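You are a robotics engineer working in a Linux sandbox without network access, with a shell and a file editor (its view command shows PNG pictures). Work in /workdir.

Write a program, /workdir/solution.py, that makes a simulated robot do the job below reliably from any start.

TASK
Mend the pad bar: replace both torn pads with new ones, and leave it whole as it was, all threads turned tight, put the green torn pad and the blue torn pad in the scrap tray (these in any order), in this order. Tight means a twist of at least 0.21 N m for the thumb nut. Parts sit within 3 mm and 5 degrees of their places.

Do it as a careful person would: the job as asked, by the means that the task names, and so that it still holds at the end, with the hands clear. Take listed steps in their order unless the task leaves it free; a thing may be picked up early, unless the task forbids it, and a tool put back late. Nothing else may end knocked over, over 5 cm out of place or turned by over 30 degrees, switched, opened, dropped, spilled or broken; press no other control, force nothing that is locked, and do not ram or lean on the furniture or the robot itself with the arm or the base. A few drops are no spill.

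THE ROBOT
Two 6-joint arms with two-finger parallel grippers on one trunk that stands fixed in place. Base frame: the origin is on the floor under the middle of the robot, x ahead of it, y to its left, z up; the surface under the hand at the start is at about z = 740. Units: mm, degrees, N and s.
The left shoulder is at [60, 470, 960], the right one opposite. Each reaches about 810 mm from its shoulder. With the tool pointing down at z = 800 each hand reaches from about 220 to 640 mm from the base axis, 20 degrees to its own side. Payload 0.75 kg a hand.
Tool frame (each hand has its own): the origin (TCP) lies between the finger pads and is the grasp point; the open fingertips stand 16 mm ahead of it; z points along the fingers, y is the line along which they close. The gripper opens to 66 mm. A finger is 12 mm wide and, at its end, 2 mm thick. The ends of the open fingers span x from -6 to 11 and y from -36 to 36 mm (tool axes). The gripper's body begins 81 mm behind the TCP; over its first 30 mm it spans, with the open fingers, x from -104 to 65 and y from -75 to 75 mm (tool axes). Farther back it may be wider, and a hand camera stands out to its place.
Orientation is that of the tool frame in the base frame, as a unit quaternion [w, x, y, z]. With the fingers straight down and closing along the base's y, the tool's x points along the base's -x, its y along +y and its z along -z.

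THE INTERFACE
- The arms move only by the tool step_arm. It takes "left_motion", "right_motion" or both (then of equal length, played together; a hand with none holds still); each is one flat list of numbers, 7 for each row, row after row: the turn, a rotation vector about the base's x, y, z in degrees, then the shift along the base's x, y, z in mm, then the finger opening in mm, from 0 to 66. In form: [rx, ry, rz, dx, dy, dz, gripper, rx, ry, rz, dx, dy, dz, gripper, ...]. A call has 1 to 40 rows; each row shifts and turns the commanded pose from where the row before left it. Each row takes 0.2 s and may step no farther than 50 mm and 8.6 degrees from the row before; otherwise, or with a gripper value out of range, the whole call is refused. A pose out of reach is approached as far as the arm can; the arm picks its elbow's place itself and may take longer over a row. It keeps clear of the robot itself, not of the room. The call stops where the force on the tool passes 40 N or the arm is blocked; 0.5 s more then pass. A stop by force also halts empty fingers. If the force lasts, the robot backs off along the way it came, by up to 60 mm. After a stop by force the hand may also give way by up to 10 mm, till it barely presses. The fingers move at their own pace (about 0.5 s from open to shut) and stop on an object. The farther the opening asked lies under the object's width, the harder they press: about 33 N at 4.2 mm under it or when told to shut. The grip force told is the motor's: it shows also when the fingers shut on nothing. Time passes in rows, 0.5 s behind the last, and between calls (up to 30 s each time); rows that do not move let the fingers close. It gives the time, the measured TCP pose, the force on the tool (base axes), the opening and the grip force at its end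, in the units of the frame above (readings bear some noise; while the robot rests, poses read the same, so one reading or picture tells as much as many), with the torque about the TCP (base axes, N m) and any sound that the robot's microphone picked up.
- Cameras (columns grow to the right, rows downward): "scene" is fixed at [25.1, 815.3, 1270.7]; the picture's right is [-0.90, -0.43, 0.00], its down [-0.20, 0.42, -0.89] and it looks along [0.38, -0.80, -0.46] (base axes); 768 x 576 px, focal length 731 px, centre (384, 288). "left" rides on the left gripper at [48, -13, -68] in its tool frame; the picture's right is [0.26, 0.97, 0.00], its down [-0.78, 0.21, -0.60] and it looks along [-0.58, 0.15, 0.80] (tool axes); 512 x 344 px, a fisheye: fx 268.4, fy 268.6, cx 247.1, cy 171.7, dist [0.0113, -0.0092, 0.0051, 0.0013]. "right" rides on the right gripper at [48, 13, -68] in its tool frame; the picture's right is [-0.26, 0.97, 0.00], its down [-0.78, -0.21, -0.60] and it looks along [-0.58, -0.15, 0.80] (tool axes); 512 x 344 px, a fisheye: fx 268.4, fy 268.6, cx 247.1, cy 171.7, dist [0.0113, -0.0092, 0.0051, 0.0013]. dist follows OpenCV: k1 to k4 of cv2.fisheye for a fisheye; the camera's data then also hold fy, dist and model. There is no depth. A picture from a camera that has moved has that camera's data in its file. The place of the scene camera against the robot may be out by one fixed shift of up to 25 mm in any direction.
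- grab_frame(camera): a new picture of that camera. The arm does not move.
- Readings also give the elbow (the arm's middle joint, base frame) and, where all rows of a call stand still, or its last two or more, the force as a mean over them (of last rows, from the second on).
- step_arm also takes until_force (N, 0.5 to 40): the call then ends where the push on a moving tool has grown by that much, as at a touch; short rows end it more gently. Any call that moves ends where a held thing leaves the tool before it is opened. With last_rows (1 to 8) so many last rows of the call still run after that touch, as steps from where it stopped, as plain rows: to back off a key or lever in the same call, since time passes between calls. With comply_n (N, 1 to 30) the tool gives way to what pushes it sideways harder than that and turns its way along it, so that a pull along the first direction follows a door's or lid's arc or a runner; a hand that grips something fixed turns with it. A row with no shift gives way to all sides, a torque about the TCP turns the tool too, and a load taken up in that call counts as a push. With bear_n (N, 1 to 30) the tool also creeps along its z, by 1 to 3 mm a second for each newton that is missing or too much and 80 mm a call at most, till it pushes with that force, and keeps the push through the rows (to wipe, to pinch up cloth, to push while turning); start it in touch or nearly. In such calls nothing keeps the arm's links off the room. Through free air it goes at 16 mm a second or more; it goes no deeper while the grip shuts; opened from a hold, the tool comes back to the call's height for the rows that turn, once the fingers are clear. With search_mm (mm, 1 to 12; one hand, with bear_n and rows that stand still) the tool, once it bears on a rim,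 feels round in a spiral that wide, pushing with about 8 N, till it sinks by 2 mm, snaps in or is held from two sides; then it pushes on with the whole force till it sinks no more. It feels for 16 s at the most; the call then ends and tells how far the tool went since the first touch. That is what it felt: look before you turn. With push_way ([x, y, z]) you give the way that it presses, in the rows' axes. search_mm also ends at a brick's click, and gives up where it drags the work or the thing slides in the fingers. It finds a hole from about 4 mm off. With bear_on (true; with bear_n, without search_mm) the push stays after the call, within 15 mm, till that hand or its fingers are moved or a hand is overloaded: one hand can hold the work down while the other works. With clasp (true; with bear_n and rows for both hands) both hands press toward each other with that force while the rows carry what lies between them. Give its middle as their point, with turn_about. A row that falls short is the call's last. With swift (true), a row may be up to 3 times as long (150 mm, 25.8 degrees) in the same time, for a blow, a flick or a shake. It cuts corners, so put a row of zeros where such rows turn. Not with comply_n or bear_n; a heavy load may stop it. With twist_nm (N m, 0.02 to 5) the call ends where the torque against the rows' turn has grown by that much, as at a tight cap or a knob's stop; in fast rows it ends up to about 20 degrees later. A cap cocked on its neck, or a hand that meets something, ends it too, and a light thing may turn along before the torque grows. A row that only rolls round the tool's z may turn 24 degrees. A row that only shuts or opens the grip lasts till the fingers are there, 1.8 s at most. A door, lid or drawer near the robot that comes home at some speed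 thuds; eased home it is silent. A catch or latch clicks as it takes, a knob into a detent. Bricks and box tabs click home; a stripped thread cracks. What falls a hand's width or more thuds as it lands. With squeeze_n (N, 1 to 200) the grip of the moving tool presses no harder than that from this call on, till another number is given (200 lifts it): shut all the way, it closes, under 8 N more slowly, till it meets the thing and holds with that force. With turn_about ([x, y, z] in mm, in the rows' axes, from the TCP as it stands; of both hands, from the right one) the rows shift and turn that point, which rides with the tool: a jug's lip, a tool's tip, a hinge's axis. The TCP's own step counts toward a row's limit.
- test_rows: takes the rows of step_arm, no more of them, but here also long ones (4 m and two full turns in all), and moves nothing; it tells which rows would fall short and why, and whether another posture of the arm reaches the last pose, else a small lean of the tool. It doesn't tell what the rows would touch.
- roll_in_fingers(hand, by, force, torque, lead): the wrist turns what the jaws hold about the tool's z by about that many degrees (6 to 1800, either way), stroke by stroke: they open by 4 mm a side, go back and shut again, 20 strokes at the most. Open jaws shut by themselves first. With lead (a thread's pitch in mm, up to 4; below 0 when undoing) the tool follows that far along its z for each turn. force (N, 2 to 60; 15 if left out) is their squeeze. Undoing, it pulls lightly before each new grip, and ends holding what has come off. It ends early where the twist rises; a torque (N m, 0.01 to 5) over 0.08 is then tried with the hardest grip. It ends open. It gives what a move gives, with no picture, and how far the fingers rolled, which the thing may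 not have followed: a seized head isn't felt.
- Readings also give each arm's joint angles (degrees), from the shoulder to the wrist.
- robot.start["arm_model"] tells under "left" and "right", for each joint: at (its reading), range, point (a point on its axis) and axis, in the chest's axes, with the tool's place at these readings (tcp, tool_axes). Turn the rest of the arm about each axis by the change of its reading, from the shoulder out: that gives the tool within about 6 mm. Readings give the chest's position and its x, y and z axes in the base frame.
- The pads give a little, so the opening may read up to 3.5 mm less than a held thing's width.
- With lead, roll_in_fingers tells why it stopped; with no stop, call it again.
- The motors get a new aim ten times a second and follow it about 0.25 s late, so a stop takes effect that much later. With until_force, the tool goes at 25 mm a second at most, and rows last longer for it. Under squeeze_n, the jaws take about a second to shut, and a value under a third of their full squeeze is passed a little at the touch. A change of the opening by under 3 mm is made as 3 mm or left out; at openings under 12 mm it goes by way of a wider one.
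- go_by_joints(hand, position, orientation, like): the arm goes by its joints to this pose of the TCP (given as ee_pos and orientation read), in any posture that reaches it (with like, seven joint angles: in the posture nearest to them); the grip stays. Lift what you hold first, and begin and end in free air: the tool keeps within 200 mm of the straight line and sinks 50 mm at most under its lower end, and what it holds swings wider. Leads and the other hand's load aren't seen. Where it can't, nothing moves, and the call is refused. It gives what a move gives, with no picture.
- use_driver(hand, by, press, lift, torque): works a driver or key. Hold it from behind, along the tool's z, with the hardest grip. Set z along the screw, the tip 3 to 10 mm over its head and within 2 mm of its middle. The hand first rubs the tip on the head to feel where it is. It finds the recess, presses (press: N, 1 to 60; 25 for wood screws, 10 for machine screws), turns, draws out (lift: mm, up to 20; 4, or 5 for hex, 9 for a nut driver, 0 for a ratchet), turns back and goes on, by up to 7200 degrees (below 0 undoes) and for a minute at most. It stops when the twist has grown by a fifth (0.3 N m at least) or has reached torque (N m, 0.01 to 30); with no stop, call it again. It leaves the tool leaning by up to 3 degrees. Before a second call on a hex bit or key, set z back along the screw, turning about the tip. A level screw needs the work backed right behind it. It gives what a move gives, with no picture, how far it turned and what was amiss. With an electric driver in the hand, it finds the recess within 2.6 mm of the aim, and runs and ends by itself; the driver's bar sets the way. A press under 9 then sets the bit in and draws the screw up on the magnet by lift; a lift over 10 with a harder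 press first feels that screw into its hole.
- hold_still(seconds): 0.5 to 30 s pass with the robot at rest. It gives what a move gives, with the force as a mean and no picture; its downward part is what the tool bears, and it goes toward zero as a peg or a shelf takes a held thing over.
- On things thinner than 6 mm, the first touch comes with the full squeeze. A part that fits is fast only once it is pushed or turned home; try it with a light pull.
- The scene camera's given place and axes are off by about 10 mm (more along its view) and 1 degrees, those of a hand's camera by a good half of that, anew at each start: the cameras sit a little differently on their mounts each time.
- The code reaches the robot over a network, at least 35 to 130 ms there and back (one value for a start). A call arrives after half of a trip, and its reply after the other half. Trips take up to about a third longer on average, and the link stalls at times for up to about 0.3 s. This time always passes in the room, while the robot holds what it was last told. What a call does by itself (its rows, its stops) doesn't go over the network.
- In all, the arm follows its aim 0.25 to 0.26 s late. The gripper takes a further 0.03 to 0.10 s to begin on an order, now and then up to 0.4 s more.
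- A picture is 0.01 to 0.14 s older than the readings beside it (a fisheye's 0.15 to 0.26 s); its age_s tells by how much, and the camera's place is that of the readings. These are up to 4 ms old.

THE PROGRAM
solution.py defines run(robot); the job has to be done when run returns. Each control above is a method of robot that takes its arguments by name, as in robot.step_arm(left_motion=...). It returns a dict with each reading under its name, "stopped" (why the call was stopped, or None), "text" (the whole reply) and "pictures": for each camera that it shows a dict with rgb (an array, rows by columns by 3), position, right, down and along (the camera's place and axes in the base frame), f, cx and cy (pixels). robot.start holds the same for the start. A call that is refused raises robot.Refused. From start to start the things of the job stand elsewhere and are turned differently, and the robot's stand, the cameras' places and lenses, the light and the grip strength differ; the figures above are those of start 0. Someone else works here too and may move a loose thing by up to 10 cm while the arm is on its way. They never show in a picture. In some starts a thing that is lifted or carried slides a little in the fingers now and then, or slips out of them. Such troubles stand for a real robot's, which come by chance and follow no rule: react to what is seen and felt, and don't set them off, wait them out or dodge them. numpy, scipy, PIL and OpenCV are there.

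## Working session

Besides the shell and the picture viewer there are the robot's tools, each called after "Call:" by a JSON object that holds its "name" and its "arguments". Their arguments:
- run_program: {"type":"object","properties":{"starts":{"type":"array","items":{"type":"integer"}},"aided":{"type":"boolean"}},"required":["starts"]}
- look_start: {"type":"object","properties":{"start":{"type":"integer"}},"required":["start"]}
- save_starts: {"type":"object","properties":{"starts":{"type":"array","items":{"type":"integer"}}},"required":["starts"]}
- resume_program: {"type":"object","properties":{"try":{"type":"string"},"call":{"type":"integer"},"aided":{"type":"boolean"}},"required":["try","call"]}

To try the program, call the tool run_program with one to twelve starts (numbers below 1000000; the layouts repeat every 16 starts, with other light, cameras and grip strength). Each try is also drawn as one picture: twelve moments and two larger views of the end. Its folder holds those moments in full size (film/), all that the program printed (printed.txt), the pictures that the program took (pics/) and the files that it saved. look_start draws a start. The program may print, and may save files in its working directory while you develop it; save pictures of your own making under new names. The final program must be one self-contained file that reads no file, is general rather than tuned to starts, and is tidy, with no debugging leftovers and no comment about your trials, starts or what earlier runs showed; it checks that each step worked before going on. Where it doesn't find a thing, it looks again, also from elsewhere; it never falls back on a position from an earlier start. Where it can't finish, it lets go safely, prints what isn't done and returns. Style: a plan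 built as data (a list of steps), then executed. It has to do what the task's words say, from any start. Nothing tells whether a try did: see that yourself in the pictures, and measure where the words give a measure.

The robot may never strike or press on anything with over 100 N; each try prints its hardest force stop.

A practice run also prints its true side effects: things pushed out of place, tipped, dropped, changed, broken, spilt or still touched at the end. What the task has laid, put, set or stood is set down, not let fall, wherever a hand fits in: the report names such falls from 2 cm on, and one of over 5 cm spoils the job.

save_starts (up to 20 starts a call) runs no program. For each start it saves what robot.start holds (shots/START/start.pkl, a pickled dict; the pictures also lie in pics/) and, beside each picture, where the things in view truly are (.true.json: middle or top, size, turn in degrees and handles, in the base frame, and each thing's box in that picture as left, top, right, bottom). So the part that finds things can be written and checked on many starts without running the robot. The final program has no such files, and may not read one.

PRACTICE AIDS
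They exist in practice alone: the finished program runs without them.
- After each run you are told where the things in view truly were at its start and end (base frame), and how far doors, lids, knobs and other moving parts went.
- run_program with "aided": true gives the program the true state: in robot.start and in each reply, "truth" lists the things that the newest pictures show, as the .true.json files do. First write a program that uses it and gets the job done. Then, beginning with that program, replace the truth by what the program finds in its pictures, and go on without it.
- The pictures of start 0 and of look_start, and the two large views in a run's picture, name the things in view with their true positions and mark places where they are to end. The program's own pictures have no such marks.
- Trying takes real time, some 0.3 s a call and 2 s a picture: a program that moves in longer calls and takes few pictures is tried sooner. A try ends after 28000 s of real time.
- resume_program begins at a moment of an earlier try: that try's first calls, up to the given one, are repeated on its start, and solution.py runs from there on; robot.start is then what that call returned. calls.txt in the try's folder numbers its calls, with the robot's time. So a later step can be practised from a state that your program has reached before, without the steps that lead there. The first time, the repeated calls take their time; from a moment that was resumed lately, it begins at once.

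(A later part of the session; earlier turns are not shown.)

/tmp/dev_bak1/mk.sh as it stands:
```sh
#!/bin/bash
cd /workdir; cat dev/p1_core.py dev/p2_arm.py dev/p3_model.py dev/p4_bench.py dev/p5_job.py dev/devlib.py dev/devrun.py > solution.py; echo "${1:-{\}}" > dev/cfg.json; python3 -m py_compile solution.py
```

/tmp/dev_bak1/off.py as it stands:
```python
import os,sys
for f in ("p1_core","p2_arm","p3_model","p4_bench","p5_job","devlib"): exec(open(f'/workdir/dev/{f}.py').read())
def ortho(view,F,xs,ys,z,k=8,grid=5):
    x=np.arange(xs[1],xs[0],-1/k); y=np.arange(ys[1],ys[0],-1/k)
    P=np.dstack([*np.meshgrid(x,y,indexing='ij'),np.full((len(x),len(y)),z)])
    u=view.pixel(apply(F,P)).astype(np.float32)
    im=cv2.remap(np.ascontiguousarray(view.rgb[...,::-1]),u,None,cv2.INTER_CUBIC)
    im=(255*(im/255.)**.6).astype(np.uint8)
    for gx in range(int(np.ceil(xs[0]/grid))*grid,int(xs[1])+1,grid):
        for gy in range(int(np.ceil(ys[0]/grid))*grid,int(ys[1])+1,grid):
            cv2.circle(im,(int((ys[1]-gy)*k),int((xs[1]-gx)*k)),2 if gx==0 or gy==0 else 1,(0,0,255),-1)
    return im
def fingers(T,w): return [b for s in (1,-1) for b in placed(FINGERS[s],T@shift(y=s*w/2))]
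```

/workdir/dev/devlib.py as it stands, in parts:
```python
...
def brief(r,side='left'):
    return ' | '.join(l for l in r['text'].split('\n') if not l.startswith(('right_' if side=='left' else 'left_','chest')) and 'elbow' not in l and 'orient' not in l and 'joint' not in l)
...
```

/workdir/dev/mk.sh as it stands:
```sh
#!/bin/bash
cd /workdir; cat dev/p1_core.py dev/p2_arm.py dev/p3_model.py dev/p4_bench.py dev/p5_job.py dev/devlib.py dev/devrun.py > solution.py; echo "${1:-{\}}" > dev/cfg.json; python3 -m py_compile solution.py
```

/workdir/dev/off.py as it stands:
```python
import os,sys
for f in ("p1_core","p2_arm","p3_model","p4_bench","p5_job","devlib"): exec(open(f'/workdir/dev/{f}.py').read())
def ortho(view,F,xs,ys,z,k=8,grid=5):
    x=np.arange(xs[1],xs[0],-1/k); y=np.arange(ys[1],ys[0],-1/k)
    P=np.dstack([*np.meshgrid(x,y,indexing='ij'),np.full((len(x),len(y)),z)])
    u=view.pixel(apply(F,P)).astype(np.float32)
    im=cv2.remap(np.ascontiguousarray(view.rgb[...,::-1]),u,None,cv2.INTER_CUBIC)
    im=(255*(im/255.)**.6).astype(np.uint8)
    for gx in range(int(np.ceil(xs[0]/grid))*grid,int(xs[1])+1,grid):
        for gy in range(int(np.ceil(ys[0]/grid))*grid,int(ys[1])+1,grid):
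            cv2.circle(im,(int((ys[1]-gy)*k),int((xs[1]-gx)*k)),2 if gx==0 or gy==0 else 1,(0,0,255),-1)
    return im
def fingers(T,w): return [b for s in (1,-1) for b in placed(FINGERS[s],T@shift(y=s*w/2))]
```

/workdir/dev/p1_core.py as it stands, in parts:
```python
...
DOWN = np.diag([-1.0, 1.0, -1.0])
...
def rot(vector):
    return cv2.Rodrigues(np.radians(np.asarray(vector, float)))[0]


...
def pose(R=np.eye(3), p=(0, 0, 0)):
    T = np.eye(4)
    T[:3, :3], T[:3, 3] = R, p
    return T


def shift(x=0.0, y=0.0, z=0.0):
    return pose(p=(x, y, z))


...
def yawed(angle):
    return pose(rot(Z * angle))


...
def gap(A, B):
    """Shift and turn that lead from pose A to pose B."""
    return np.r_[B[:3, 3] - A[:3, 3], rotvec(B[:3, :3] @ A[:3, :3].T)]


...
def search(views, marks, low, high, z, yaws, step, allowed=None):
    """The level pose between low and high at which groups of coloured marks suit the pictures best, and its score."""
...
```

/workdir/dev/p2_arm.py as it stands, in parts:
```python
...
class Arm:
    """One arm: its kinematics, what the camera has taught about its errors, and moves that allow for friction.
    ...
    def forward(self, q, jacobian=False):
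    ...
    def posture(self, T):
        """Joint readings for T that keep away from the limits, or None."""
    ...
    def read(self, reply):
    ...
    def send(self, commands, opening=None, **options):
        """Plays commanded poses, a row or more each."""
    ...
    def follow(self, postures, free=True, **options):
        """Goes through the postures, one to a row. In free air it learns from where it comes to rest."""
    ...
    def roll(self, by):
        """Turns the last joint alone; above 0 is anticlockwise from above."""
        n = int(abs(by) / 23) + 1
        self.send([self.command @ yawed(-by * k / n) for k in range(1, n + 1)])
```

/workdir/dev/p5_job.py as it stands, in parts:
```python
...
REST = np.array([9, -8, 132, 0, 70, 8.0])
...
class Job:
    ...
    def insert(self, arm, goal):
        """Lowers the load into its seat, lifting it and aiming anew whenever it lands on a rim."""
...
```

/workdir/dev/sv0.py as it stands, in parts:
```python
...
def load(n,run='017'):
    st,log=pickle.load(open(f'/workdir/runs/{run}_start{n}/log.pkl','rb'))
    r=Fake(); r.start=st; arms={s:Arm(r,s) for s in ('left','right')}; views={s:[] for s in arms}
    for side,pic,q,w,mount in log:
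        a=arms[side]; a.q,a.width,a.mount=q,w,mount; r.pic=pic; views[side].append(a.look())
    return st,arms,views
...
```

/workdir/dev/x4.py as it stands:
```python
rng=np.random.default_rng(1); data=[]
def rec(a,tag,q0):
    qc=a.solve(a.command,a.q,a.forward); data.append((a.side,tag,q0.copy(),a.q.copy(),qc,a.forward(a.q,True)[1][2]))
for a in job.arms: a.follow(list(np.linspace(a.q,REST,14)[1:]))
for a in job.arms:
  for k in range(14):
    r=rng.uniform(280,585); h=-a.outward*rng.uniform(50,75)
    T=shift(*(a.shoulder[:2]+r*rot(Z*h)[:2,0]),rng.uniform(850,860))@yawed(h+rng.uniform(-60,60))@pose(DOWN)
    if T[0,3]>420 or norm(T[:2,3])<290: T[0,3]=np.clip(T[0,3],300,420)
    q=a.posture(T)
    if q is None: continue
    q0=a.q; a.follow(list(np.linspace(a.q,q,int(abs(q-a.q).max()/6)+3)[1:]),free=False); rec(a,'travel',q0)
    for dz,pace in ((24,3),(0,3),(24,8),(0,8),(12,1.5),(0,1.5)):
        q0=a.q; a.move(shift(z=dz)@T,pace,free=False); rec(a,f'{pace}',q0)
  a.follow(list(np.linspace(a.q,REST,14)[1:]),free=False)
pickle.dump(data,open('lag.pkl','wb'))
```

Call:
{"name": "run_program", "arguments": {"starts": [36,39,34], "aided": true}}

```text
start 36: the program ran to its end; ended at 418 s after 200 calls; force stops 0; side effects: none; picture: runs/030_start36/film.png
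truly, at the start (base frame, mm): silicone pad middle [329.0, -63.0, 763.0], turned 80.0 degrees; silicone pad middle [435.0, 82.0, 783.0], turned -90.0 degrees; silicone pad middle [435.0, 18.0, 783.0], turned -90.0 degrees; silicone pad middle [555.0, -112.0, 763.0], turned -47.0 degrees; clamp plate middle [435.0, 50.0, 776.0], turned -90.0 degrees; steel spacer middle [435.0, 192.0, 792.0], turned -90.0 degrees; steel spacer middle [435.0, -92.0, 792.0], turned -90.0 degrees; thumb nut middle [435.0, 192.0, 813.0], turned -90.0 degrees; thumb nut middle [435.0, -92.0, 813.0], turned -90.0 degrees; torn pad middle [435.0, 146.0, 783.0], turned -90.0 degrees; torn pad middle [435.0, -46.0, 783.0], turned -90.0 degrees; scrap tray top [418.0, -342.0, 744.0], turned 105.0 degrees; scrap tray middle [418.0, -342.0, 755.0], turned 105.0 degrees; pad bar leaflet middle [650.0, 185.0, 873.0], turned -73.0 degrees
truly, at the end (base frame, mm): silicone pad middle [329.0, -63.0, 763.0], turned 80.0 degrees; silicone pad middle [435.0, 82.0, 783.0], turned -90.0 degrees; silicone pad middle [435.0, 18.0, 783.0], turned -90.0 degrees; silicone pad middle [555.0, -112.0, 763.0], turned -47.0 degrees; clamp plate middle [435.0, 50.0, 776.0], turned -90.0 degrees; steel spacer middle [435.0, 192.0, 792.0], turned -90.0 degrees; steel spacer middle [435.0, -92.0, 792.0], turned -90.0 degrees; thumb nut middle [435.0, 192.0, 813.0], turned -90.0 degrees; thumb nut middle [435.0, -92.0, 813.0], turned -90.0 degrees; torn pad middle [435.0, 146.0, 783.0], turned -90.0 degrees; torn pad middle [435.0, -46.0, 783.0], turned -90.0 degrees; scrap tray top [418.0, -342.0, 744.0], turned 105.0 degrees; scrap tray middle [418.0, -342.0, 755.0], turned 105.0 degrees

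start 39: the program ran to its end; ended at 416 s after 200 calls; force stops 0; side effects: none; picture: runs/030_start39/film.png
truly, at the start (base frame, mm): silicone pad middle [329.0, -267.0, 763.0], turned 145.0 degrees; silicone pad middle [385.0, 182.0, 783.0], turned -90.0 degrees; silicone pad middle [385.0, 118.0, 783.0], turned -90.0 degrees; silicone pad middle [303.0, 79.0, 763.0], turned -158.0 degrees; clamp plate middle [385.0, 150.0, 776.0], turned -90.0 degrees; steel spacer middle [385.0, 292.0, 792.0], turned -90.0 degrees; steel spacer middle [385.0, 8.0, 792.0], turned -90.0 degrees; thumb nut middle [385.0, 292.0, 813.0], turned -90.0 degrees; thumb nut middle [385.0, 8.0, 813.0], turned -90.0 degrees; torn pad middle [385.0, 246.0, 783.0], turned -90.0 degrees; torn pad middle [385.0, 54.0, 783.0], turned -90.0 degrees; scrap tray top [460.0, -175.0, 744.0], turned -90.0 degrees; pad bar leaflet middle [595.0, 259.0, 873.0], turned -87.0 degrees; scrap tray middle [460.0, -175.0, 755.0], turned -90.0 degrees
truly, at the end (base frame, mm): silicone pad middle [329.0, -267.0, 763.0], turned 145.0 degrees; silicone pad middle [385.0, 182.0, 783.0], turned -90.0 degrees; silicone pad middle [385.0, 118.0, 783.0], turned -90.0 degrees; silicone pad middle [303.0, 79.0, 763.0], turned -158.0 degrees; clamp plate middle [385.0, 150.0, 776.0], turned -90.0 degrees; steel spacer middle [385.0, 292.0, 792.0], turned -90.0 degrees; steel spacer middle [385.0, 8.0, 792.0], turned -90.0 degrees; thumb nut middle [385.0, 292.0, 813.0], turned -90.0 degrees; thumb nut middle [385.0, 8.0, 813.0], turned -90.0 degrees; torn pad middle [385.0, 246.0, 783.0], turned -90.0 degrees; torn pad middle [385.0, 54.0, 783.0], turned -90.0 degrees; scrap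 tray top [460.0, -175.0, 744.0], turned -90.0 degrees; scrap tray middle [460.0, -175.0, 755.0], turned -90.0 degrees; pad bar leaflet middle [595.0, 259.0, 873.0], turned -87.0 degrees

start 34: the program ran to its end; ended at 419 s after 200 calls; force stops 0; side effects: none; picture: runs/030_start34/film.png
truly, at the start (base frame, mm): silicone pad middle [377.0, 39.0, 763.0], turned -57.0 degrees; silicone pad middle [485.0, 82.0, 783.0], turned -90.0 degrees; silicone pad middle [485.0, 18.0, 783.0], turned -90.0 degrees; silicone pad middle [315.0, -82.0, 763.0], turned -107.0 degrees; clamp plate middle [485.0, 50.0, 776.0], turned -90.0 degrees; steel spacer middle [485.0, 192.0, 792.0], turned -90.0 degrees; steel spacer middle [485.0, -92.0, 792.0], turned -90.0 degrees; thumb nut middle [485.0, 192.0, 813.0], turned -90.0 degrees; thumb nut middle [485.0, -92.0, 813.0], turned -90.0 degrees; torn pad middle [485.0, 146.0, 783.0], turned -90.0 degrees; torn pad middle [485.0, -46.0, 783.0], turned -90.0 degrees; scrap tray top [452.0, -359.0, 744.0], turned -96.0 degrees; scrap tray middle [452.0, -359.0, 755.0], turned -96.0 degrees; pad bar leaflet middle [678.0, 56.0, 873.0], turned -80.0 degrees
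truly, at the end (base frame, mm): silicone pad middle [377.0, 39.0, 763.0], turned -57.0 degrees; silicone pad middle [485.0, 82.0, 783.0], turned -90.0 degrees; silicone pad middle [485.0, 18.0, 783.0], turned -90.0 degrees; silicone pad middle [315.0, -82.0, 763.0], turned -107.0 degrees; clamp plate middle [485.0, 50.0, 776.0], turned -90.0 degrees; steel spacer middle [485.0, 192.0, 792.0], turned -90.0 degrees; steel spacer middle [485.0, -92.0, 792.0], turned -90.0 degrees; thumb nut middle [485.0, 192.0, 813.0], turned -90.0 degrees; thumb nut middle [485.0, -92.0, 813.0], turned -90.0 degrees; torn pad middle [485.0, 146.0, 783.0], turned -90.0 degrees; torn pad middle [485.0, -46.0, 783.0], turned -90.0 degrees; scrap tray top [452.0, -359.0, 744.0], turned -96.0 degrees; scrap tray middle [452.0, -359.0, 755.0], turned -96.0 degrees
```

```bash
cd /workdir; cat > /tmp/l1.py <<'E'
import pickle,glob,numpy as np
np.set_printoptions(precision=2,suppress=True,linewidth=200)
D=[(f[-10:-8],*d) for f in sorted(glob.glob('/workdir/runs/030_*/lag.pkl')) for d in pickle.load(open(f,'rb'))]
for j in (0,1,2,4):
  print('joint',j)
  for tag in ('travel','8','3','1.5') if j else ('travel',):
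    out=[]
    for s in ('34','36','39'):
      for side in ('left','right'):
        R=[(qc[j]-q[j],np.sign(q[j]-q0[j]),L[j],abs(q[j]-q0[j])) for st,sd,t,q0,q,qc,L in D if st==s and sd==side and t==tag and abs(q[j]-q0[j])>.25]
        R=np.array(R); l0=(0,-7,-4.8,0,0)[j]
        if len(R)<5: continue
        A=np.c_[np.ones(len(R)),R[:,1]] if j!=1 else np.c_[np.ones(len(R)),R[:,1],R[:,2]-l0,R[:,1]*(l0-R[:,2])]
        x=np.linalg.lstsq(A,R[:,0],rcond=None)[0]; out.append('%s %.2f'%(x,np.std(A@x-R[:,0])))
    print(' ',tag,' | '.join(out))
E
python3 /tmp/l1.py
```

```text
joint 0
  travel [-0.04  0.27] 0.22 | [-0.19  0.16] 0.13 | [-0.17  0.33] 0.07 | [-0.    0.24] 0.12 | [-0.15  0.36] 0.11 | [-0.2   0.25] 0.10
joint 1
  travel [-0.74  0.82  0.36  0.08] 0.24 | [-0.94  0.58  0.13  0.14] 0.16 | [-0.71  0.81  0.24 -0.05] 0.18 | [-1.05  0.79  0.18  0.01] 0.20 | [-0.97  0.79  0.15 -0.02] 0.15 | [-0.91  0.72  0.09  0.03] 0.17
  8 [-0.93  0.63  0.16  0.09] 0.25 | [-1.12  0.68  0.08  0.03] 0.26 | [-0.89  0.68  0.18  0.03] 0.20 | [-1.14  0.69  0.17  0.06] 0.23 | [-1.03  0.68  0.21  0.08] 0.12 | [-0.88  0.63  0.16  0.07] 0.17
  3 [-0.91  0.64  0.21  0.07] 0.18 | [-0.94  0.61  0.21  0.1 ] 0.13 | [-0.84  0.64  0.25  0.05] 0.21 | [-1.21  0.69  0.14  0.04] 0.20 | [-1.01  0.64  0.21  0.08] 0.10 | [-0.89  0.71  0.17  0.01] 0.20
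  1.5 [-0.84  0.64  0.18  0.06] 0.14 | [-1.03  0.66  0.14  0.06] 0.14 | [-0.87  0.69  0.09  0.1 ] 0.19 | [-1.25  0.67  0.13  0.07] 0.20 | [-1.06  0.65  0.23  0.06] 0.11 | [-0.94  0.63  0.12  0.11] 0.19
joint 2
  travel [-0.12  0.46] 0.37 | [-0.73  0.68] 0.43 | [-0.42  0.47] 0.41 | [-0.49  0.62] 0.39 | [-0.35  0.66] 0.27 | [-0.59  0.56] 0.30
  8 [0.03 0.37] 0.55 | [-0.43  0.41] 0.41 | [-0.36  0.41] 0.27 | [-0.48  0.56] 0.42 | [-0.33  0.48] 0.23 | [-0.56  0.47] 0.33
  3 [0.08 0.4 ] 0.51 | [-0.54  0.49] 0.40 | [-0.32  0.43] 0.29 | [-0.44  0.56] 0.36 | [-0.38  0.55] 0.22 | [-0.43  0.42] 0.37
  1.5 [0.11 0.2 ] 0.54 | [-0.46  0.49] 0.41 | [-0.32  0.2 ] 0.31 | [-0.41  0.48] 0.37 | [-0.21  0.44] 0.20 | [-0.59  0.37] 0.48
joint 4
  travel [-0.51  0.12] 0.27 | [-0.03  0.23] 0.35 | [-0.14  0.1 ] 0.31 | [0.04 0.18] 0.32 | [-0.    0.12] 0.29 | [-0.08  0.15] 0.27
  8 [-0.64  0.14] 0.40 | [-0.18  0.08] 0.32 | [-0.2   0.21] 0.30 | [0.1  0.18] 0.36 | [-0.12  0.1 ] 0.22 | [-0.03  0.17] 0.34
  3 [-0.7   0.12] 0.39 | [-0.1   0.19] 0.26 | [-0.22  0.2 ] 0.25 | [0.08 0.18] 0.35 | [-0.03  0.15] 0.20 | [-0.09  0.13] 0.36
  1.5 [-0.65  0.1 ] 0.39 | [-0.17  0.14] 0.33 | [-0.19  0.08] 0.28 | [0.06 0.13] 0.32 | [-0.24  0.06] 0.26 | [0.01 0.12] 0.44
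```

```bash
cd /workdir; cat >> /tmp/l1.py <<'E'
print()
for s,side in (('34','left'),('39','right')):
    R=[d for d in D if d[0]==s and d[1]==side]
    for k in range(0,len(R),7):
        g=R[k:k+7]; E=np.array([d[5]-d[4] for d in g]); q=g[0][4]; dq=g[1][4]-g[1][3]
        print(q.round(),'lev',g[0][6][1:3].round(1),'dq',dq[[1,2,4]].round(1),'| j1',E[1:,1],'j2',E[1:,2],'j4',E[1:,4])
E
python3 /tmp/l1.py | tail -29
```

```text
[60. 33. 83. -0. 65. 41.] lev [-8.4 -4.7] dq [-1.4 -2.   3.8] | j1 [-2.06 -0.55 -2.23 -0.88 -1.88 -0.59] j2 [-0.56  0.18 -0.46  0.77 -0.1   0.19] j4 [-0.11 -0.34 -0.21 -0.73 -0.11 -0.41]
[ 53.  20. 103.  -0.  57. -18.] lev [-7.1 -4.4] dq [-2.7 -1.3  3.9] | j1 [-1.56 -0.37 -1.75 -0.53 -1.7  -0.35] j2 [-0.65  0.09 -0.74  0.41 -0.47  0.28] j4 [-0.   -0.21  0.11 -0.38 -0.22 -0.49]
[50. 26. 92.  0. 62.  4.] lev [-7.8 -4.6] dq [-1.4 -2.1  3.7] | j1 [-2.12 -0.54 -1.96 -0.5  -1.91 -0.4 ] j2 [-0.09  0.38 -0.61  0.46 -0.32  0.16] j4 [-0.39 -0.56 -0.18 -0.68 -0.36 -0.29]
[ 56.  24.  97.   0.  59. -19.] lev [-7.5 -4.4] dq [-2.4 -1.3  3.6] | j1 [-1.66 -0.37 -1.74 -0.27 -1.5  -0.43] j2 [-0.48  0.48 -0.58  0.26 -0.4   0.51] j4 [-0.36 -0.65 -0.22 -0.76 -0.3  -0.71]
[ 59.   7. 124.  -0.  49. -29.] lev [-5.6 -3.9] dq [-2.6 -2.2  4.9] | j1 [-1.41 -0.21 -1.29 -0.22 -1.05 -0.13] j2 [-0.39  0.49 -0.17  0.59 -0.    0.34] j4 [-0.51 -0.77 -0.61 -0.87 -0.47 -0.83]
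[57. 37. 73.  0. 70. 57.] lev [-8.9 -4.9] dq [-1.  -2.2  3.8] | j1 [-1.99 -0.54 -1.72 -0.3  -2.16 -0.53] j2 [-0.26  0.67 -0.79  0.32  0.12  0.41] j4 [-0.82 -1.03 -0.22 -0.63 -0.59 -0.57]
[ 65.  58.  35.   0.  88. -29.] lev [-10.2  -5.2] dq [ 0.  -4.7  5.1] | j1 [-2.66 -2.37 -2.72 -2.39 -2.65 -2.38] j2 [1.03 2.48 1.84 1.   1.86 1.55] j4 [-1.34 -2.02 -1.71 -1.2  -1.91 -1.54]
[ 53.  18. 106.  -0.  56. -68.] lev [-6.9 -4.3] dq [-2.  -2.   4.1] | j1 [-1.6  -0.51 -1.59 -0.45 -1.46 -0.22] j2 [-0.38  0.72 -0.24  0.59  0.09  0.35] j4 [-0.75 -1.31 -0.63 -0.95 -0.78 -0.89]
[61. 35. 76.  0. 69. 41.] lev [-8.7 -4.9] dq [-0.8 -2.2  3.7] | j1 [-2.14 -0.3  -1.41 -0.03 -1.84 -0.14] j2 [-0.32 -0.04 -1.48 -0.47 -0.67 -0.11] j4 [-0.64 -0.25  0.29 -0.36 -0.41 -0.52]
[ 47.  12. 116.  -0.  53. -69.] lev [-6.2 -4.1] dq [-2.9 -1.4  4.3] | j1 [-1.26 -0.23 -1.41 -0.35 -1.25  0.06] j2 [-0.42  0.3  -0.45  0.56  0.02  0.45] j4 [-0.73 -0.86 -0.65 -1.07 -0.46 -1.29]
[ 62.  37.  73.   0.  70. -39.] lev [-8.9 -4.9] dq [-1.  -2.1  3.7] | j1 [-1.98 -0.48 -2.31 -0.63 -2.01 -0.36] j2 [-0.7   0.28 -0.14  0.46 -0.23  0.04] j4 [-0.31 -0.79 -0.63 -0.79 -0.69 -0.58]
[62. 43. 63.  0. 74. 30.] lev [-9.4 -5. ] dq [-0.8 -2.5  3.9] | j1 [-2.11 -0.75 -2.31 -0.38 -1.82 -0.48] j2 [-0.33  0.56  0.04  0.3  -0.75 -0.04] j4 [-0.63 -0.79 -0.86 -0.73 -0.13 -0.47]
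[ 52.  17. 108.   0.  56.  16.] lev [-6.8 -4.3] dq [-2.6 -1.5  4.1] | j1 [-1.28  0.18 -1.16  0.04 -1.38  0.02] j2 [-0.49  0.02 -0.66 -0.04 -0.39  0.11] j4 [-0.76 -0.96 -0.54 -0.42 -0.5  -0.89]
[ 52.  19. 106.  -0.  56. -68.] lev [-7.  -4.3] dq [-2.5 -1.7  4.2] | j1 [-1.15  0.01 -1.43 -0.01 -1.36 -0.08] j2 [-0.41  0.05 -0.34  0.51  0.19  0.22] j4 [-0.79 -0.91 -1.03 -1.32 -0.72 -0.93]
[65. 51. 48.  0. 82. -3.] lev [-9.9 -5.2] dq [-0.4 -3.1  3.6] | j1 [-2.12 -0.43 -1.88 -0.48 -2.03 -0.97] j2 [-0.56 -0.09 -1.35 -0.12 -0.51  0.3 ] j4 [-0.2  -0.19  0.2  -0.28 -0.2  -0.58]
[ 50.  14. 114.   0.  53. -26.] lev [-6.4 -4.1] dq [-2.7 -1.5  4.3] | j1 [-1.5  -0.13 -1.37 -0.14 -1.43 -0.12] j2 [-0.48 -0.07 -0.82  0.12 -0.48  0.13] j4 [-0.51 -0.17 -0.05 -0.57 -0.62 -0.57]
[ 57.  43.  64.  -0.  73. -17.] lev [-9.3 -5. ] dq [-0.6 -2.4  3.8] | j1 [-2.02 -0.52 -2.   -0.3  -2.02 -0.39] j2 [-0.87  0.26 -0.96 -0.19 -0.88 -0.28] j4 [-0.09 -0.7  -0.18 -0.26 -0.02 -0.16]
[65. 49. 53.  0. 78. -8.] lev [-9.7 -5.1] dq [-0.3 -3.2  3.6] | j1 [-2.1  -0.9  -2.14 -0.39 -2.01 -0.36] j2 [-0.61  0.78 -0.8   0.02 -0.94 -0.29] j4 [-0.   -0.88 -0.16 -0.43  0.04  0.04]
[61. 48. 56.  0. 77. 57.] lev [-9.6 -5.1] dq [-1.1 -2.6  3.7] | j1 [-2.11 -0.6  -2.29 -0.92 -2.05 -0.32] j2 [-1.    0.22 -0.71  0.69 -0.6  -0.89] j4 [ 0.18 -0.57 -0.03 -0.78  0.21  0.54]
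[ 63.  41.  68.   0.  72. -57.] lev [-9.1 -4.9] dq [-1.5 -1.9  3.4] | j1 [-2.13 -0.66 -2.26 -0.68 -2.26 -0.87] j2 [-0.79  0.34 -0.59  0.36 -0.62  0.62] j4 [-0.05 -0.61 -0.32 -0.59 -0.17 -1.03]
[56. 32. 83. -0. 65. 35.] lev [-8.4 -4.7] dq [-1.8 -1.8  3.5] | j1 [-1.56 -0.21 -1.72 -0.24 -1.64 -0.12] j2 [-1.43 -0.28 -1.29 -0.38 -1.31 -0.53] j4 [ 0.53 -0.04  0.42  0.13  0.41  0.23]
[52. 42. 65.  0. 74. 40.] lev [-9.3 -5. ] dq [-0.9 -2.2  3.5] | j1 [-1.78 -0.2  -1.73 -0.18 -1.75 -0.3 ] j2 [-1.37 -0.54 -1.6  -0.51 -1.68 -0.71] j4 [ 0.29 -0.01  0.44 -0.09  0.45  0.02]
[ 58.  18. 107.   1.  55.  38.] lev [-6.9 -4.3] dq [-2.6 -1.4  3.8] | j1 [-1.33  0.14 -1.35 -0.12 -1.2  -0.15] j2 [-1.13 -0.48 -1.04 -0.19 -1.39 -0.42] j4 [ 0.35  0.27  0.25 -0.    0.51  0.25]
[ 50.  19. 106.   0.  55.   9.] lev [-7.  -4.3] dq [-2.2 -1.5  4. ] | j1 [-1.46 -0.15 -1.47 -0.3  -1.76 -0.47] j2 [-1.12 -0.42 -1.12  0.12 -0.73  0.13] j4 [ 0.21  0.2   0.28 -0.45 -0.13 -0.42]
[ 50.  15. 112.  -0.  53. -43.] lev [-6.5 -4.1] dq [-2.6 -1.8  4.4] | j1 [-1.82 -0.26 -1.44 -0.36 -1.55 -0.5 ] j2 [-0.52 -0.1  -0.62  0.13 -0.65  0.34] j4 [-0.37 -0.1  -0.25 -0.48 -0.18 -0.76]
[ 61.  32.  83.   0.  65. -16.] lev [-8.4 -4.7] dq [-1.1 -2.   3.5] | j1 [-2.14 -0.81 -2.   -0.5  -2.13 -0.5 ] j2 [-0.67  0.58 -0.89 -0.14 -0.66  0.11] j4 [ 0.06 -0.77  0.12  0.12  0.22 -0.22]
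[59. 41. 67. -0. 72. 37.] lev [-9.2 -5. ] dq [-0.9 -1.9  3.3] | j1 [-2.1  -0.47 -2.07 -0.35 -2.06 -0.4 ] j2 [-1.13 -0.45 -1.2  -0.29 -1.04 -0.39] j4 [0.45 0.53 0.66 0.14 0.43 0.21]
[56. 57. 37.  0. 86. 51.] lev [-10.2  -5.2] dq [ 0.1 -4.9  4.8] | j1 [-1.97 -1.49 -1.68 -0.25 -1.15 -0.37] j2 [-0.19  0.15 -1.37 -0.86 -2.04 -1.25] j4 [-0.31 -0.09  0.62  0.69  0.91  0.81]
```

```bash
cd /workdir; python3 - <<'E'
s=open('dev/x4.py').read()
s=s.replace("for a in job.arms: a.follow(list(np.linspace(a.q,REST,14)[1:]))\n","""for a in job.arms:
    T=a.forward(REST); r=robot.go_by_joints(hand=a.side,position=T[:3,3].tolist(),orientation=np.roll(Rotation.from_matrix(T[:3,:3]).as_quat(),1).tolist(),like=np.insert(REST,2,0).tolist())
    a.read(r); a.command=T; print(brief(r,a.side)[-200:],a.q-REST,robot.t); a.send([T]*2); print(a.q-REST)
""")
s+="""
a=job.arms[0]
for y in (100,0,-100):
  for yaw in (-150,-90,0,90):
    out=[]
    for x in (300,270,240,210,180):
        T=shift(x,y,750)@yawed(yaw)@pose(DOWN); a=job.arms[y<0]
        if a.posture(T) is None: out.append('-'); continue
        g=gap(a.command,T); g0=g.copy(); g0[2]=0
        r=robot.test_rows(**{a.side+'_motion':[*g0[3:],*g0[:3],66,0,0,0,0,0,g[2],66]}); out.append(r['text'][:150] if x==180 and yaw==0 else str(len(r['text'])))
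    print(y,yaw,out)
"""
open('dev/x4.py','w').write(s)
E
dev/mk.sh '{"exec":"/workdir/dev/x4.py"}'
```

```text
(no output)
```

Call:
{"name": "run_program", "arguments": {"starts": [34], "aided": true}}

```text
start 34: the program ran to its end; ended at 441 s after 262 calls; force stops 0; side effects: none; picture: runs/031_start34/film.png
truly, at the start (base frame, mm): silicone pad middle [377.0, 39.0, 763.0], turned -57.0 degrees; silicone pad middle [485.0, 82.0, 783.0], turned -90.0 degrees; silicone pad middle [485.0, 18.0, 783.0], turned -90.0 degrees; silicone pad middle [315.0, -82.0, 763.0], turned -107.0 degrees; clamp plate middle [485.0, 50.0, 776.0], turned -90.0 degrees; steel spacer middle [485.0, 192.0, 792.0], turned -90.0 degrees; steel spacer middle [485.0, -92.0, 792.0], turned -90.0 degrees; thumb nut middle [485.0, 192.0, 813.0], turned -90.0 degrees; thumb nut middle [485.0, -92.0, 813.0], turned -90.0 degrees; torn pad middle [485.0, 146.0, 783.0], turned -90.0 degrees; torn pad middle [485.0, -46.0, 783.0], turned -90.0 degrees; scrap tray top [452.0, -359.0, 744.0], turned -96.0 degrees; scrap tray middle [452.0, -359.0, 755.0], turned -96.0 degrees; pad bar leaflet middle [678.0, 56.0, 873.0], turned -80.0 degrees
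truly, at the end (base frame, mm): silicone pad middle [377.0, 39.0, 763.0], turned -57.0 degrees; silicone pad middle [485.0, 82.0, 783.0], turned -90.0 degrees; silicone pad middle [485.0, 18.0, 783.0], turned -90.0 degrees; silicone pad middle [391.0, -43.0, 763.0], turned -108.0 degrees; clamp plate middle [485.0, 50.0, 776.0], turned -90.0 degrees; steel spacer middle [485.0, 192.0, 792.0], turned -90.0 degrees; steel spacer middle [485.0, -92.0, 792.0], turned -90.0 degrees; thumb nut middle [485.0, 192.0, 813.0], turned -90.0 degrees; thumb nut middle [485.0, -92.0, 813.0], turned -90.0 degrees; torn pad middle [485.0, 146.0, 783.0], turned -90.0 degrees; torn pad middle [485.0, -46.0, 783.0], turned -90.0 degrees; scrap tray top [452.0, -359.0, 744.0], turned -96.0 degrees; scrap tray middle [452.0, -359.0, 755.0], turned -96.0 degrees
t: 2.0 | left_ee_pos: [274.1, 434.9, 900.4] | left_force: [6.4, -2.2, -1.3] | left_moment: [0.08, 0.08, 0.06] | left_width: 66.1 | left_finger_force: 0.0 [ 0.49  0.84  0.05 -0.21 -0.1   0.5 ] 2.0
[ 0.4   0.73  0.22 -0.2  -0.22  0.4 ]
t: 4.9 | right_ee_pos: [274.5, -434.5, 901.1] | right_force: [8.0, 2.1, -0.3] | right_moment: [0.02, 0.13, -0.18] | right_width: 66.1 | right_finger_force: 0.2 [ 0.4   0.93 -0.2  -0.    0.18  0.6 ] 4.9
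[ 0.38  0.78  0.09 -0.01  0.01  0.6 ]
100 -150 ['21', '21', '21', '242', '163']
100 -90 ['21', '21', '240', '163', '163']
100 0 ['21', '21', '242', '242', "left hand would fall short: row 2 (row 2: the arm would meet the robot's body; short by 105.0 mm and 0.0 degrees; no clear posture reaches the last po"]
100 90 ['21', '21', '240', '163', '163']
0 -150 ['21', '21', '21', '242', '163']
0 -90 ['21', '21', '240', '163', '163']
0 0 ['21', '21', '241', '242', "left hand would fall short: row 2 (row 2: the arm would meet the robot's body; short by 105.0 mm and 0.0 degrees; no clear posture reaches the last po"]
0 90 ['21', '21', '242', '163', '163']
-100 -150 ['173', '173', '173', '253', '173']
-100 -90 ['21', '21', '241', '164', '164']
-100 0 ['21', '21', '243', '241', "right hand would fall short: row 2 (row 2: the arm would meet the robot's body; short by 104.0 mm and 0.0 degrees; no clear posture reaches the last p"]
-100 90 ['21', '21', '241', '164', '164']
```

```bash
cd /workdir; sed -i 's/030_/031_/; s/for s in (.34.,.36.,.39.)/for s in ("34",)/; s/(.39.,.right.))/("34","right"))/' /tmp/l1.py; python3 /tmp/l1.py | head -32
```

```text
joint 0
  travel [-0.16  0.32] 0.19 | [-0.22  0.2 ] 0.12
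joint 1
  travel [-1.    0.65  0.13  0.17] 0.15 | [-0.62  0.67  0.16  0.07] 0.14
  8 [-0.98  0.58  0.17  0.11] 0.17 | [-0.8   0.73  0.11  0.  ] 0.32
  3 [-0.98  0.63  0.15  0.06] 0.14 | [-0.74  0.63  0.19  0.05] 0.14
  1.5 [-0.93  0.65  0.14  0.07] 0.13 | [-0.77  0.66  0.12  0.06] 0.14
joint 2
  travel [-0.84  0.61] 0.42 | [-0.91  0.62] 0.30
  8 [-0.88  0.44] 0.55 | [-0.74  0.46] 0.37
  3 [-0.91  0.45] 0.60 | [-0.71  0.5 ] 0.28
  1.5 [-0.93  0.3 ] 0.44 | [-0.83  0.37] 0.32
joint 4
  travel [0.33 0.11] 0.36 | [0.08 0.23] 0.25
  8 [0.28 0.15] 0.39 | [0.07 0.12] 0.27
  3 [0.38 0.12] 0.41 | [0.03 0.18] 0.25
  1.5 [0.3  0.05] 0.37 | [0.12 0.1 ] 0.28

[60. 32. 83.  0. 64. 40.] lev [-8.4 -4.7] dq [-1.7 -1.8  3.7] | j1 [-1.93 -0.41 -2.2  -0.86 -1.83 -0.6 ] j2 [-0.97 -0.27 -0.87  0.47 -0.84  0.22] j4 [ 0.23  0.14  0.26 -0.4   0.01 -0.56]
[ 54.  19. 104.  -0.  56. -17.] lev [-7.1 -4.4] dq [-2.5 -1.9  4.3] | j1 [-1.76 -0.28 -1.72 -0.41 -1.66 -0.13] j2 [-0.5  -0.3  -0.89  0.09 -0.61 -0.25] j4 [-0.17  0.25  0.02 -0.34 -0.29 -0.06]
[51. 26. 93.  0. 61.  4.] lev [-7.8 -4.6] dq [-1.8 -1.6  3.3] | j1 [-2.   -0.16 -1.56 -0.15 -1.78 -0.65] j2 [-0.68 -0.44 -1.51 -0.51 -0.95 -0.43] j4 [0.11 0.14 0.58 0.26 0.29 0.04]
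[ 56.  24.  98.  -0.  58. -19.] lev [-7.5 -4.4] dq [-2.1 -1.8  3.7] | j1 [-1.85 -0.64 -1.96 -0.41 -1.65 -0.52] j2 [-0.94  0.12 -0.91 -0.24 -1.15 -0.37] j4 [ 0.26 -0.16  0.33  0.06  0.41 -0.25]
[ 60.   7. 125.  -0.  48. -29.] lev [-5.6 -3.9] dq [-2.8 -2.1  4.9] | j1 [-1.36 -0.17 -1.09 -0.3  -1.34 -0.12] j2 [-1.04 -0.21 -1.1  -0.24 -1.11 -0.68] j4 [0.37 0.28 0.21 0.38 0.35 0.58]
[57. 37. 74. -0. 69. 58.] lev [-8.8 -4.9] dq [-1.4 -1.9  3.2] | j1 [-1.9  -0.51 -1.78 -0.45 -2.08 -0.42] j2 [-1.41 -0.49 -1.59 -0.36 -1.16 -0.9 ] j4 [ 0.39 -0.01  0.5  -0.01  0.1   0.59]
[ 66.  56.  38.  -0.  86. -29.] lev [-10.2  -5.2] dq [ 0.1 -2.4  3.3] | j1 [-0.49 -0.21 -0.59 -0.31 -0.56 -0.36] j2 [-3.89 -1.38 -2.71 -2.21 -2.52 -1.81] j4 [2.05 0.74 1.2  1.01 1.14 0.74]
[ 53.  18. 107.  -0.  55. -67.] lev [-6.9 -4.3] dq [-2.2 -2.1  3.9] | j1 [-1.53 -0.32 -1.59 -0.48 -1.52 -0.15] j2 [-1.38 -0.49 -1.45 -0.66 -1.39 -0.79] j4 [0.79 0.34 0.84 0.44 0.74 0.65]
[61. 35. 77.  0. 68. 42.] lev [-8.7 -4.8] dq [-1.3 -1.8  3.4] | j1 [-2.04 -0.51 -1.95 -0.13 -1.9  -0.24] j2 [-1.42 -0.52 -1.47 -1.17 -1.22 -0.86] j4 [0.51 0.19 0.46 0.57 0.38 0.48]
[ 48.  12. 117.  -0.  51. -68.] lev [-6.2 -4.1] dq [-3.1 -1.6  4.6] | j1 [-1.3  -0.49 -1.33 -0.53 -1.27  0.02] j2 [-1.15 -0.36 -1.5  -0.58 -1.34 -0.69] j4 [0.3  0.45 0.86 0.41 0.53 0.53]
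[ 62.  37.  74.  -0.  68. -38.] lev [-8.9 -4.9] dq [-1.2 -2.2  3.7] | j1 [-1.95 -0.44 -2.03 -0.57 -2.06 -0.28] j2 [-1.69 -0.88 -1.41 -0.54 -1.4  -0.68] j4 [0.97 0.61 0.65 0.46 0.5  0.19]
[63. 43. 64.  0. 73. 30.] lev [-9.3 -5. ] dq [-1.2 -2.2  3.5] | j1 [-2.03 -0.75 -2.38 -0.66 -1.97 -0.29] j2 [-1.38 -0.26 -0.79  0.08 -1.45 -0.83] j4 [ 0.42  0.07 -0.01 -0.49  0.53  0.46]
[ 52.  17. 109.  -0.  55.  17.] lev [-6.8 -4.3] dq [-2.5 -1.7  4.3] | j1 [-1.68 -0.34 -1.44 -0.34 -1.59 -0.48] j2 [-1.03 -0.28 -1.12 -0.16 -0.75 -0.19] j4 [ 0.09 -0.    0.08 -0.23 -0.16 -0.13]
[ 53.  19. 107.  -0.  54. -67.] lev [-6.9 -4.3] dq [-2.8 -1.2  4. ] | j1 [-1.3  -0.2  -1.48 -0.23 -1.56 -0.27] j2 [-1.58 -0.78 -1.14 -0.08 -1.22 -0.55] j4 [ 0.74  0.63  0.06 -0.3   0.22  0.24]
```

```bash
cd /workdir; cat > dev/x5.py <<'E'
import re
for a in job.arms: a.follow(list(np.linspace(a.q,REST,14)[1:]))
a=job.arms[0]
def limit(y,z,yaw,lean=0):
    T=shift(330,y,z)@yawed(yaw)@pose(rot(Y*lean)@DOWN)
    if a.posture(T) is None: return '  -'
    g=gap(a.command,T); rows=[*g[3:]/2,*g[:3]/2,66]*2+[0,0,0,-5,0,0,66]*38
    t=robot.test_rows(left_motion=rows)['text']; m=re.search(r'row (\d+): ([a-z\' ]+)',t)
    if not m: return ' ok'
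    return '%3d%s'%(330-5*(int(m[1])-3),'' if 'body' in m[2] else '?')
for y,z in ((100,750),(100,800),(100,850),(100,900),(100,1000),(0,750),(200,750),(250,750),(300,750),(350,750)):
    print(y,z,*[limit(y,z,yaw) for yaw in range(-180,180,30)])
for lean in (-30,30): print('lean',lean,*[limit(100,750,yaw,lean) for yaw in range(-180,180,30)])
E
dev/mk.sh '{"exec":"/workdir/dev/x5.py"}'
```

```text
(no output)
```

Call:
{"name": "run_program", "arguments": {"starts": [38], "aided": true}}

```text
start 38: the program ran to its end; ended at 21 s after 135 calls; force stops 0; side effects: none; picture: runs/032_start38/film.png
truly, at the start (base frame, mm): silicone pad middle [230.0, -100.0, 763.0], turned 135.0 degrees; silicone pad middle [335.0, 182.0, 783.0], turned -90.0 degrees; silicone pad middle [335.0, 118.0, 783.0], turned -90.0 degrees; silicone pad middle [439.0, 152.0, 763.0], turned -63.0 degrees; clamp plate middle [335.0, 150.0, 776.0], turned -90.0 degrees; steel spacer middle [335.0, 292.0, 792.0], turned -90.0 degrees; steel spacer middle [335.0, 8.0, 792.0], turned -90.0 degrees; thumb nut middle [335.0, 292.0, 813.0], turned -90.0 degrees; thumb nut middle [335.0, 8.0, 813.0], turned -90.0 degrees; torn pad middle [335.0, 246.0, 783.0], turned -90.0 degrees; torn pad middle [335.0, 54.0, 783.0], turned -90.0 degrees; scrap tray top [326.0, -260.0, 744.0], turned -157.0 degrees; scrap tray middle [326.0, -260.0, 755.0], turned -157.0 degrees; pad bar leaflet middle [597.0, 158.0, 873.0], turned -88.0 degrees
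truly, at the end (base frame, mm): silicone pad middle [230.0, -100.0, 763.0], turned 135.0 degrees; silicone pad middle [335.0, 182.0, 783.0], turned -90.0 degrees; silicone pad middle [335.0, 118.0, 783.0], turned -90.0 degrees; silicone pad middle [439.0, 152.0, 763.0], turned -63.0 degrees; clamp plate middle [335.0, 150.0, 776.0], turned -90.0 degrees; steel spacer middle [335.0, 292.0, 792.0], turned -90.0 degrees; steel spacer middle [335.0, 8.0, 792.0], turned -90.0 degrees; thumb nut middle [335.0, 292.0, 813.0], turned -90.0 degrees; thumb nut middle [335.0, 8.0, 813.0], turned -90.0 degrees; torn pad middle [335.0, 246.0, 783.0], turned -90.0 degrees; torn pad middle [335.0, 54.0, 783.0], turned -90.0 degrees; scrap tray top [326.0, -260.0, 744.0], turned -157.0 degrees; scrap tray middle [326.0, -260.0, 755.0], turned -157.0 degrees; pad bar leaflet middle [597.0, 158.0, 873.0], turned -88.0 degrees
100 750 215 230 250 255 250 240 245 230 250 255   - 335?
100 800 200 225 240 235 235 225 200 225 235 235   - 335?
100 850 180 200 210 215 215 205 190 205 215 215   - 335?
100 900  ok  ok  ok  ok  ok  ok  ok  ok  ok  ok   - 335?
100 1000  ok  ok  ok  ok  ok  ok  ok  ok  ok  ok   - 335?
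0 750 215 230 250 255 250 240 245 230 250 255   - 335?
200 750 215 230 250 255 250 240 245 230 250 255 250 335?
250 750 215 230 250 255 250 240 245 230 250 255 250 335?
300 750 215 230 250 255 250 240 245 230 250 255 250   -
350 750 220 230 250 255 250 240 245 230 250 255 250   -
lean -30 180 210 235 255   - 270 275 270 275 255   - 335?
lean 30 335 325 275 255 230 210 185 210 230 255   - 335?
```

```bash
cd /workdir; cat > /tmp/l2.py <<'E'
exec(open('/workdir/dev/off.py').read())
import glob
class F: pass
r=F(); r.start=pickle.load(open('/workdir/shots/0/start.pkl','rb')); arms={s:Arm(r,s) for s in ('left','right')}
for f in sorted(glob.glob('/workdir/runs/03[01]_*/lag.pkl')):
  for side,a in arms.items():
    R=[d for d in pickle.load(open(f,'rb')) if d[0]==side and d[1] in('3','8','travel') and d[3][2]>42]
    res=[]
    for mode in (0,1,2):
      A=[];b=[];ok=[];Js=[]
      for sd,t,q0,q,qc,L in R:
        J=a.forward(q,True)[1]; w=np.sign(q-q0); Js.append(J)
        st=np.array([.27,.16+.07*abs(L[1]),.5,.2,.14,.25])
        A.append(np.c_[np.eye(6),np.diag(L)[:,[1,2]],inv(J)[:,:(0,3,6)[mode]]]); b.append(qc-q-w*st); ok.append(abs(q-q0)>.3)
      A,b,ok=np.array(A),np.array(b),np.array(ok)
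      P=np.diag(.15/np.r_[[.25]*6,.2,.2,[5,5,5,.5,.5,.5][:(0,3,6)[mode]]])
      x=np.linalg.lstsq(np.vstack([A[ok],P]),np.r_[b[ok],np.zeros(len(P))],rcond=None)[0]; e=(A@x-b)*ok
      c=np.einsum('nij,nj->ni',np.array(Js),e)
      print(f[-19:-8],side[0],mode,'rms',np.sqrt((e**2).sum(0)/ok.sum(0)),'mm',c[:,:3].std(0),'x',x)
E
python3 /tmp/l2.py 2>&1 | grep -v Warn | grep -v " 2 rms"
```

```text
030_start34 l 0 rms [0.23 0.22 0.29 0.22 0.3  0.32] mm [0.91 1.04 1.32] x [-0.05  0.27  0.01  0.01 -0.58  0.04  0.17  0.02]
030_start34 l 1 rms [0.21 0.22 0.27 0.22 0.29 0.32] mm [0.88 1.01 1.33] x [-0.29 -0.42 -0.05  0.    0.22 -0.21  0.12  0.12 -1.87 -0.58 -4.61]
030_start34 r 0 rms [0.17 0.18 0.37 0.21 0.3  0.32] mm [0.86 0.92 1.43] x [-0.17  0.07 -0.32  0.03 -0.15  0.1   0.15  0.03]
030_start34 r 1 rms [0.17 0.18 0.37 0.21 0.3  0.32] mm [0.84 0.9  1.43] x [-0.15 -0.14 -0.53  0.03 -0.04  0.11  0.15 -0.03  0.39  0.39 -1.33]
030_start36 l 0 rms [0.08 0.19 0.26 0.2  0.27 0.23] mm [0.59 0.81 1.17] x [-0.17  0.5  -0.42  0.01 -0.19 -0.11  0.2  -0.01]
030_start36 l 1 rms [0.09 0.19 0.25 0.2  0.26 0.23] mm [0.59 0.77 1.18] x [ 0.04 -0.11 -0.2   0.01  0.32  0.11  0.15  0.1   1.25  1.08 -3.04]
030_start36 r 0 rms [0.12 0.22 0.38 0.19 0.35 0.3 ] mm [0.59 0.77 1.04] x [-0.01 -0.13 -0.11 -0.09  0.07  0.41  0.15  0.08]
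030_start36 r 1 rms [0.16 0.21 0.34 0.19 0.31 0.26] mm [0.72 0.82 0.98] x [ 0.65 -0.42  0.52 -0.09 -0.03  1.08  0.12  0.18  5.04 -2.81  0.42]
030_start39 l 0 rms [0.14 0.14 0.23 0.25 0.23 0.26] mm [0.52 0.53 0.62] x [-0.14  0.22 -0.22  0.09 -0.05 -0.06  0.18  0.03]
030_start39 l 1 rms [0.13 0.13 0.2  0.25 0.22 0.24] mm [0.54 0.48 0.65] x [ 0.08 -0.03  0.4   0.1   0.37  0.18  0.12  0.31  0.32  2.53 -1.19]
030_start39 r 0 rms [0.12 0.2  0.33 0.21 0.32 0.21] mm [0.67 0.62 0.96] x [-0.17  0.08 -0.13 -0.24 -0.08  0.23  0.14  0.08]
030_start39 r 1 rms [0.15 0.19 0.3  0.21 0.31 0.21] mm [0.72 0.56 0.94] x [ 0.28 -0.41  0.31 -0.24  0.08  0.7   0.1   0.17  3.48 -1.77 -1.4 ]
031_start34 l 0 rms [0.2  0.17 0.34 0.25 0.31 0.26] mm [0.93 0.96 1.22] x [-0.16  0.04 -0.17  0.13  0.27 -0.08  0.14  0.13]
031_start34 l 1 rms [0.2  0.17 0.34 0.25 0.31 0.26] mm [0.91 0.95 1.2 ] x [-0.27  0.15 -0.29  0.13  0.19 -0.19  0.16  0.09 -0.66 -0.57  0.4 ]
031_start34 r 0 rms [0.15 0.16 0.3  0.23 0.25 0.36] mm [0.74 0.78 1.02] x [-0.2   0.35 -0.29 -0.03  0.06 -0.25  0.16  0.1 ]
031_start34 r 1 rms [0.16 0.15 0.29 0.23 0.24 0.33] mm [0.76 0.72 0.99] x [ 0.17 -0.1  -0.27 -0.03  0.16  0.14  0.14  0.05  3.29 -0.85 -1.63]
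```

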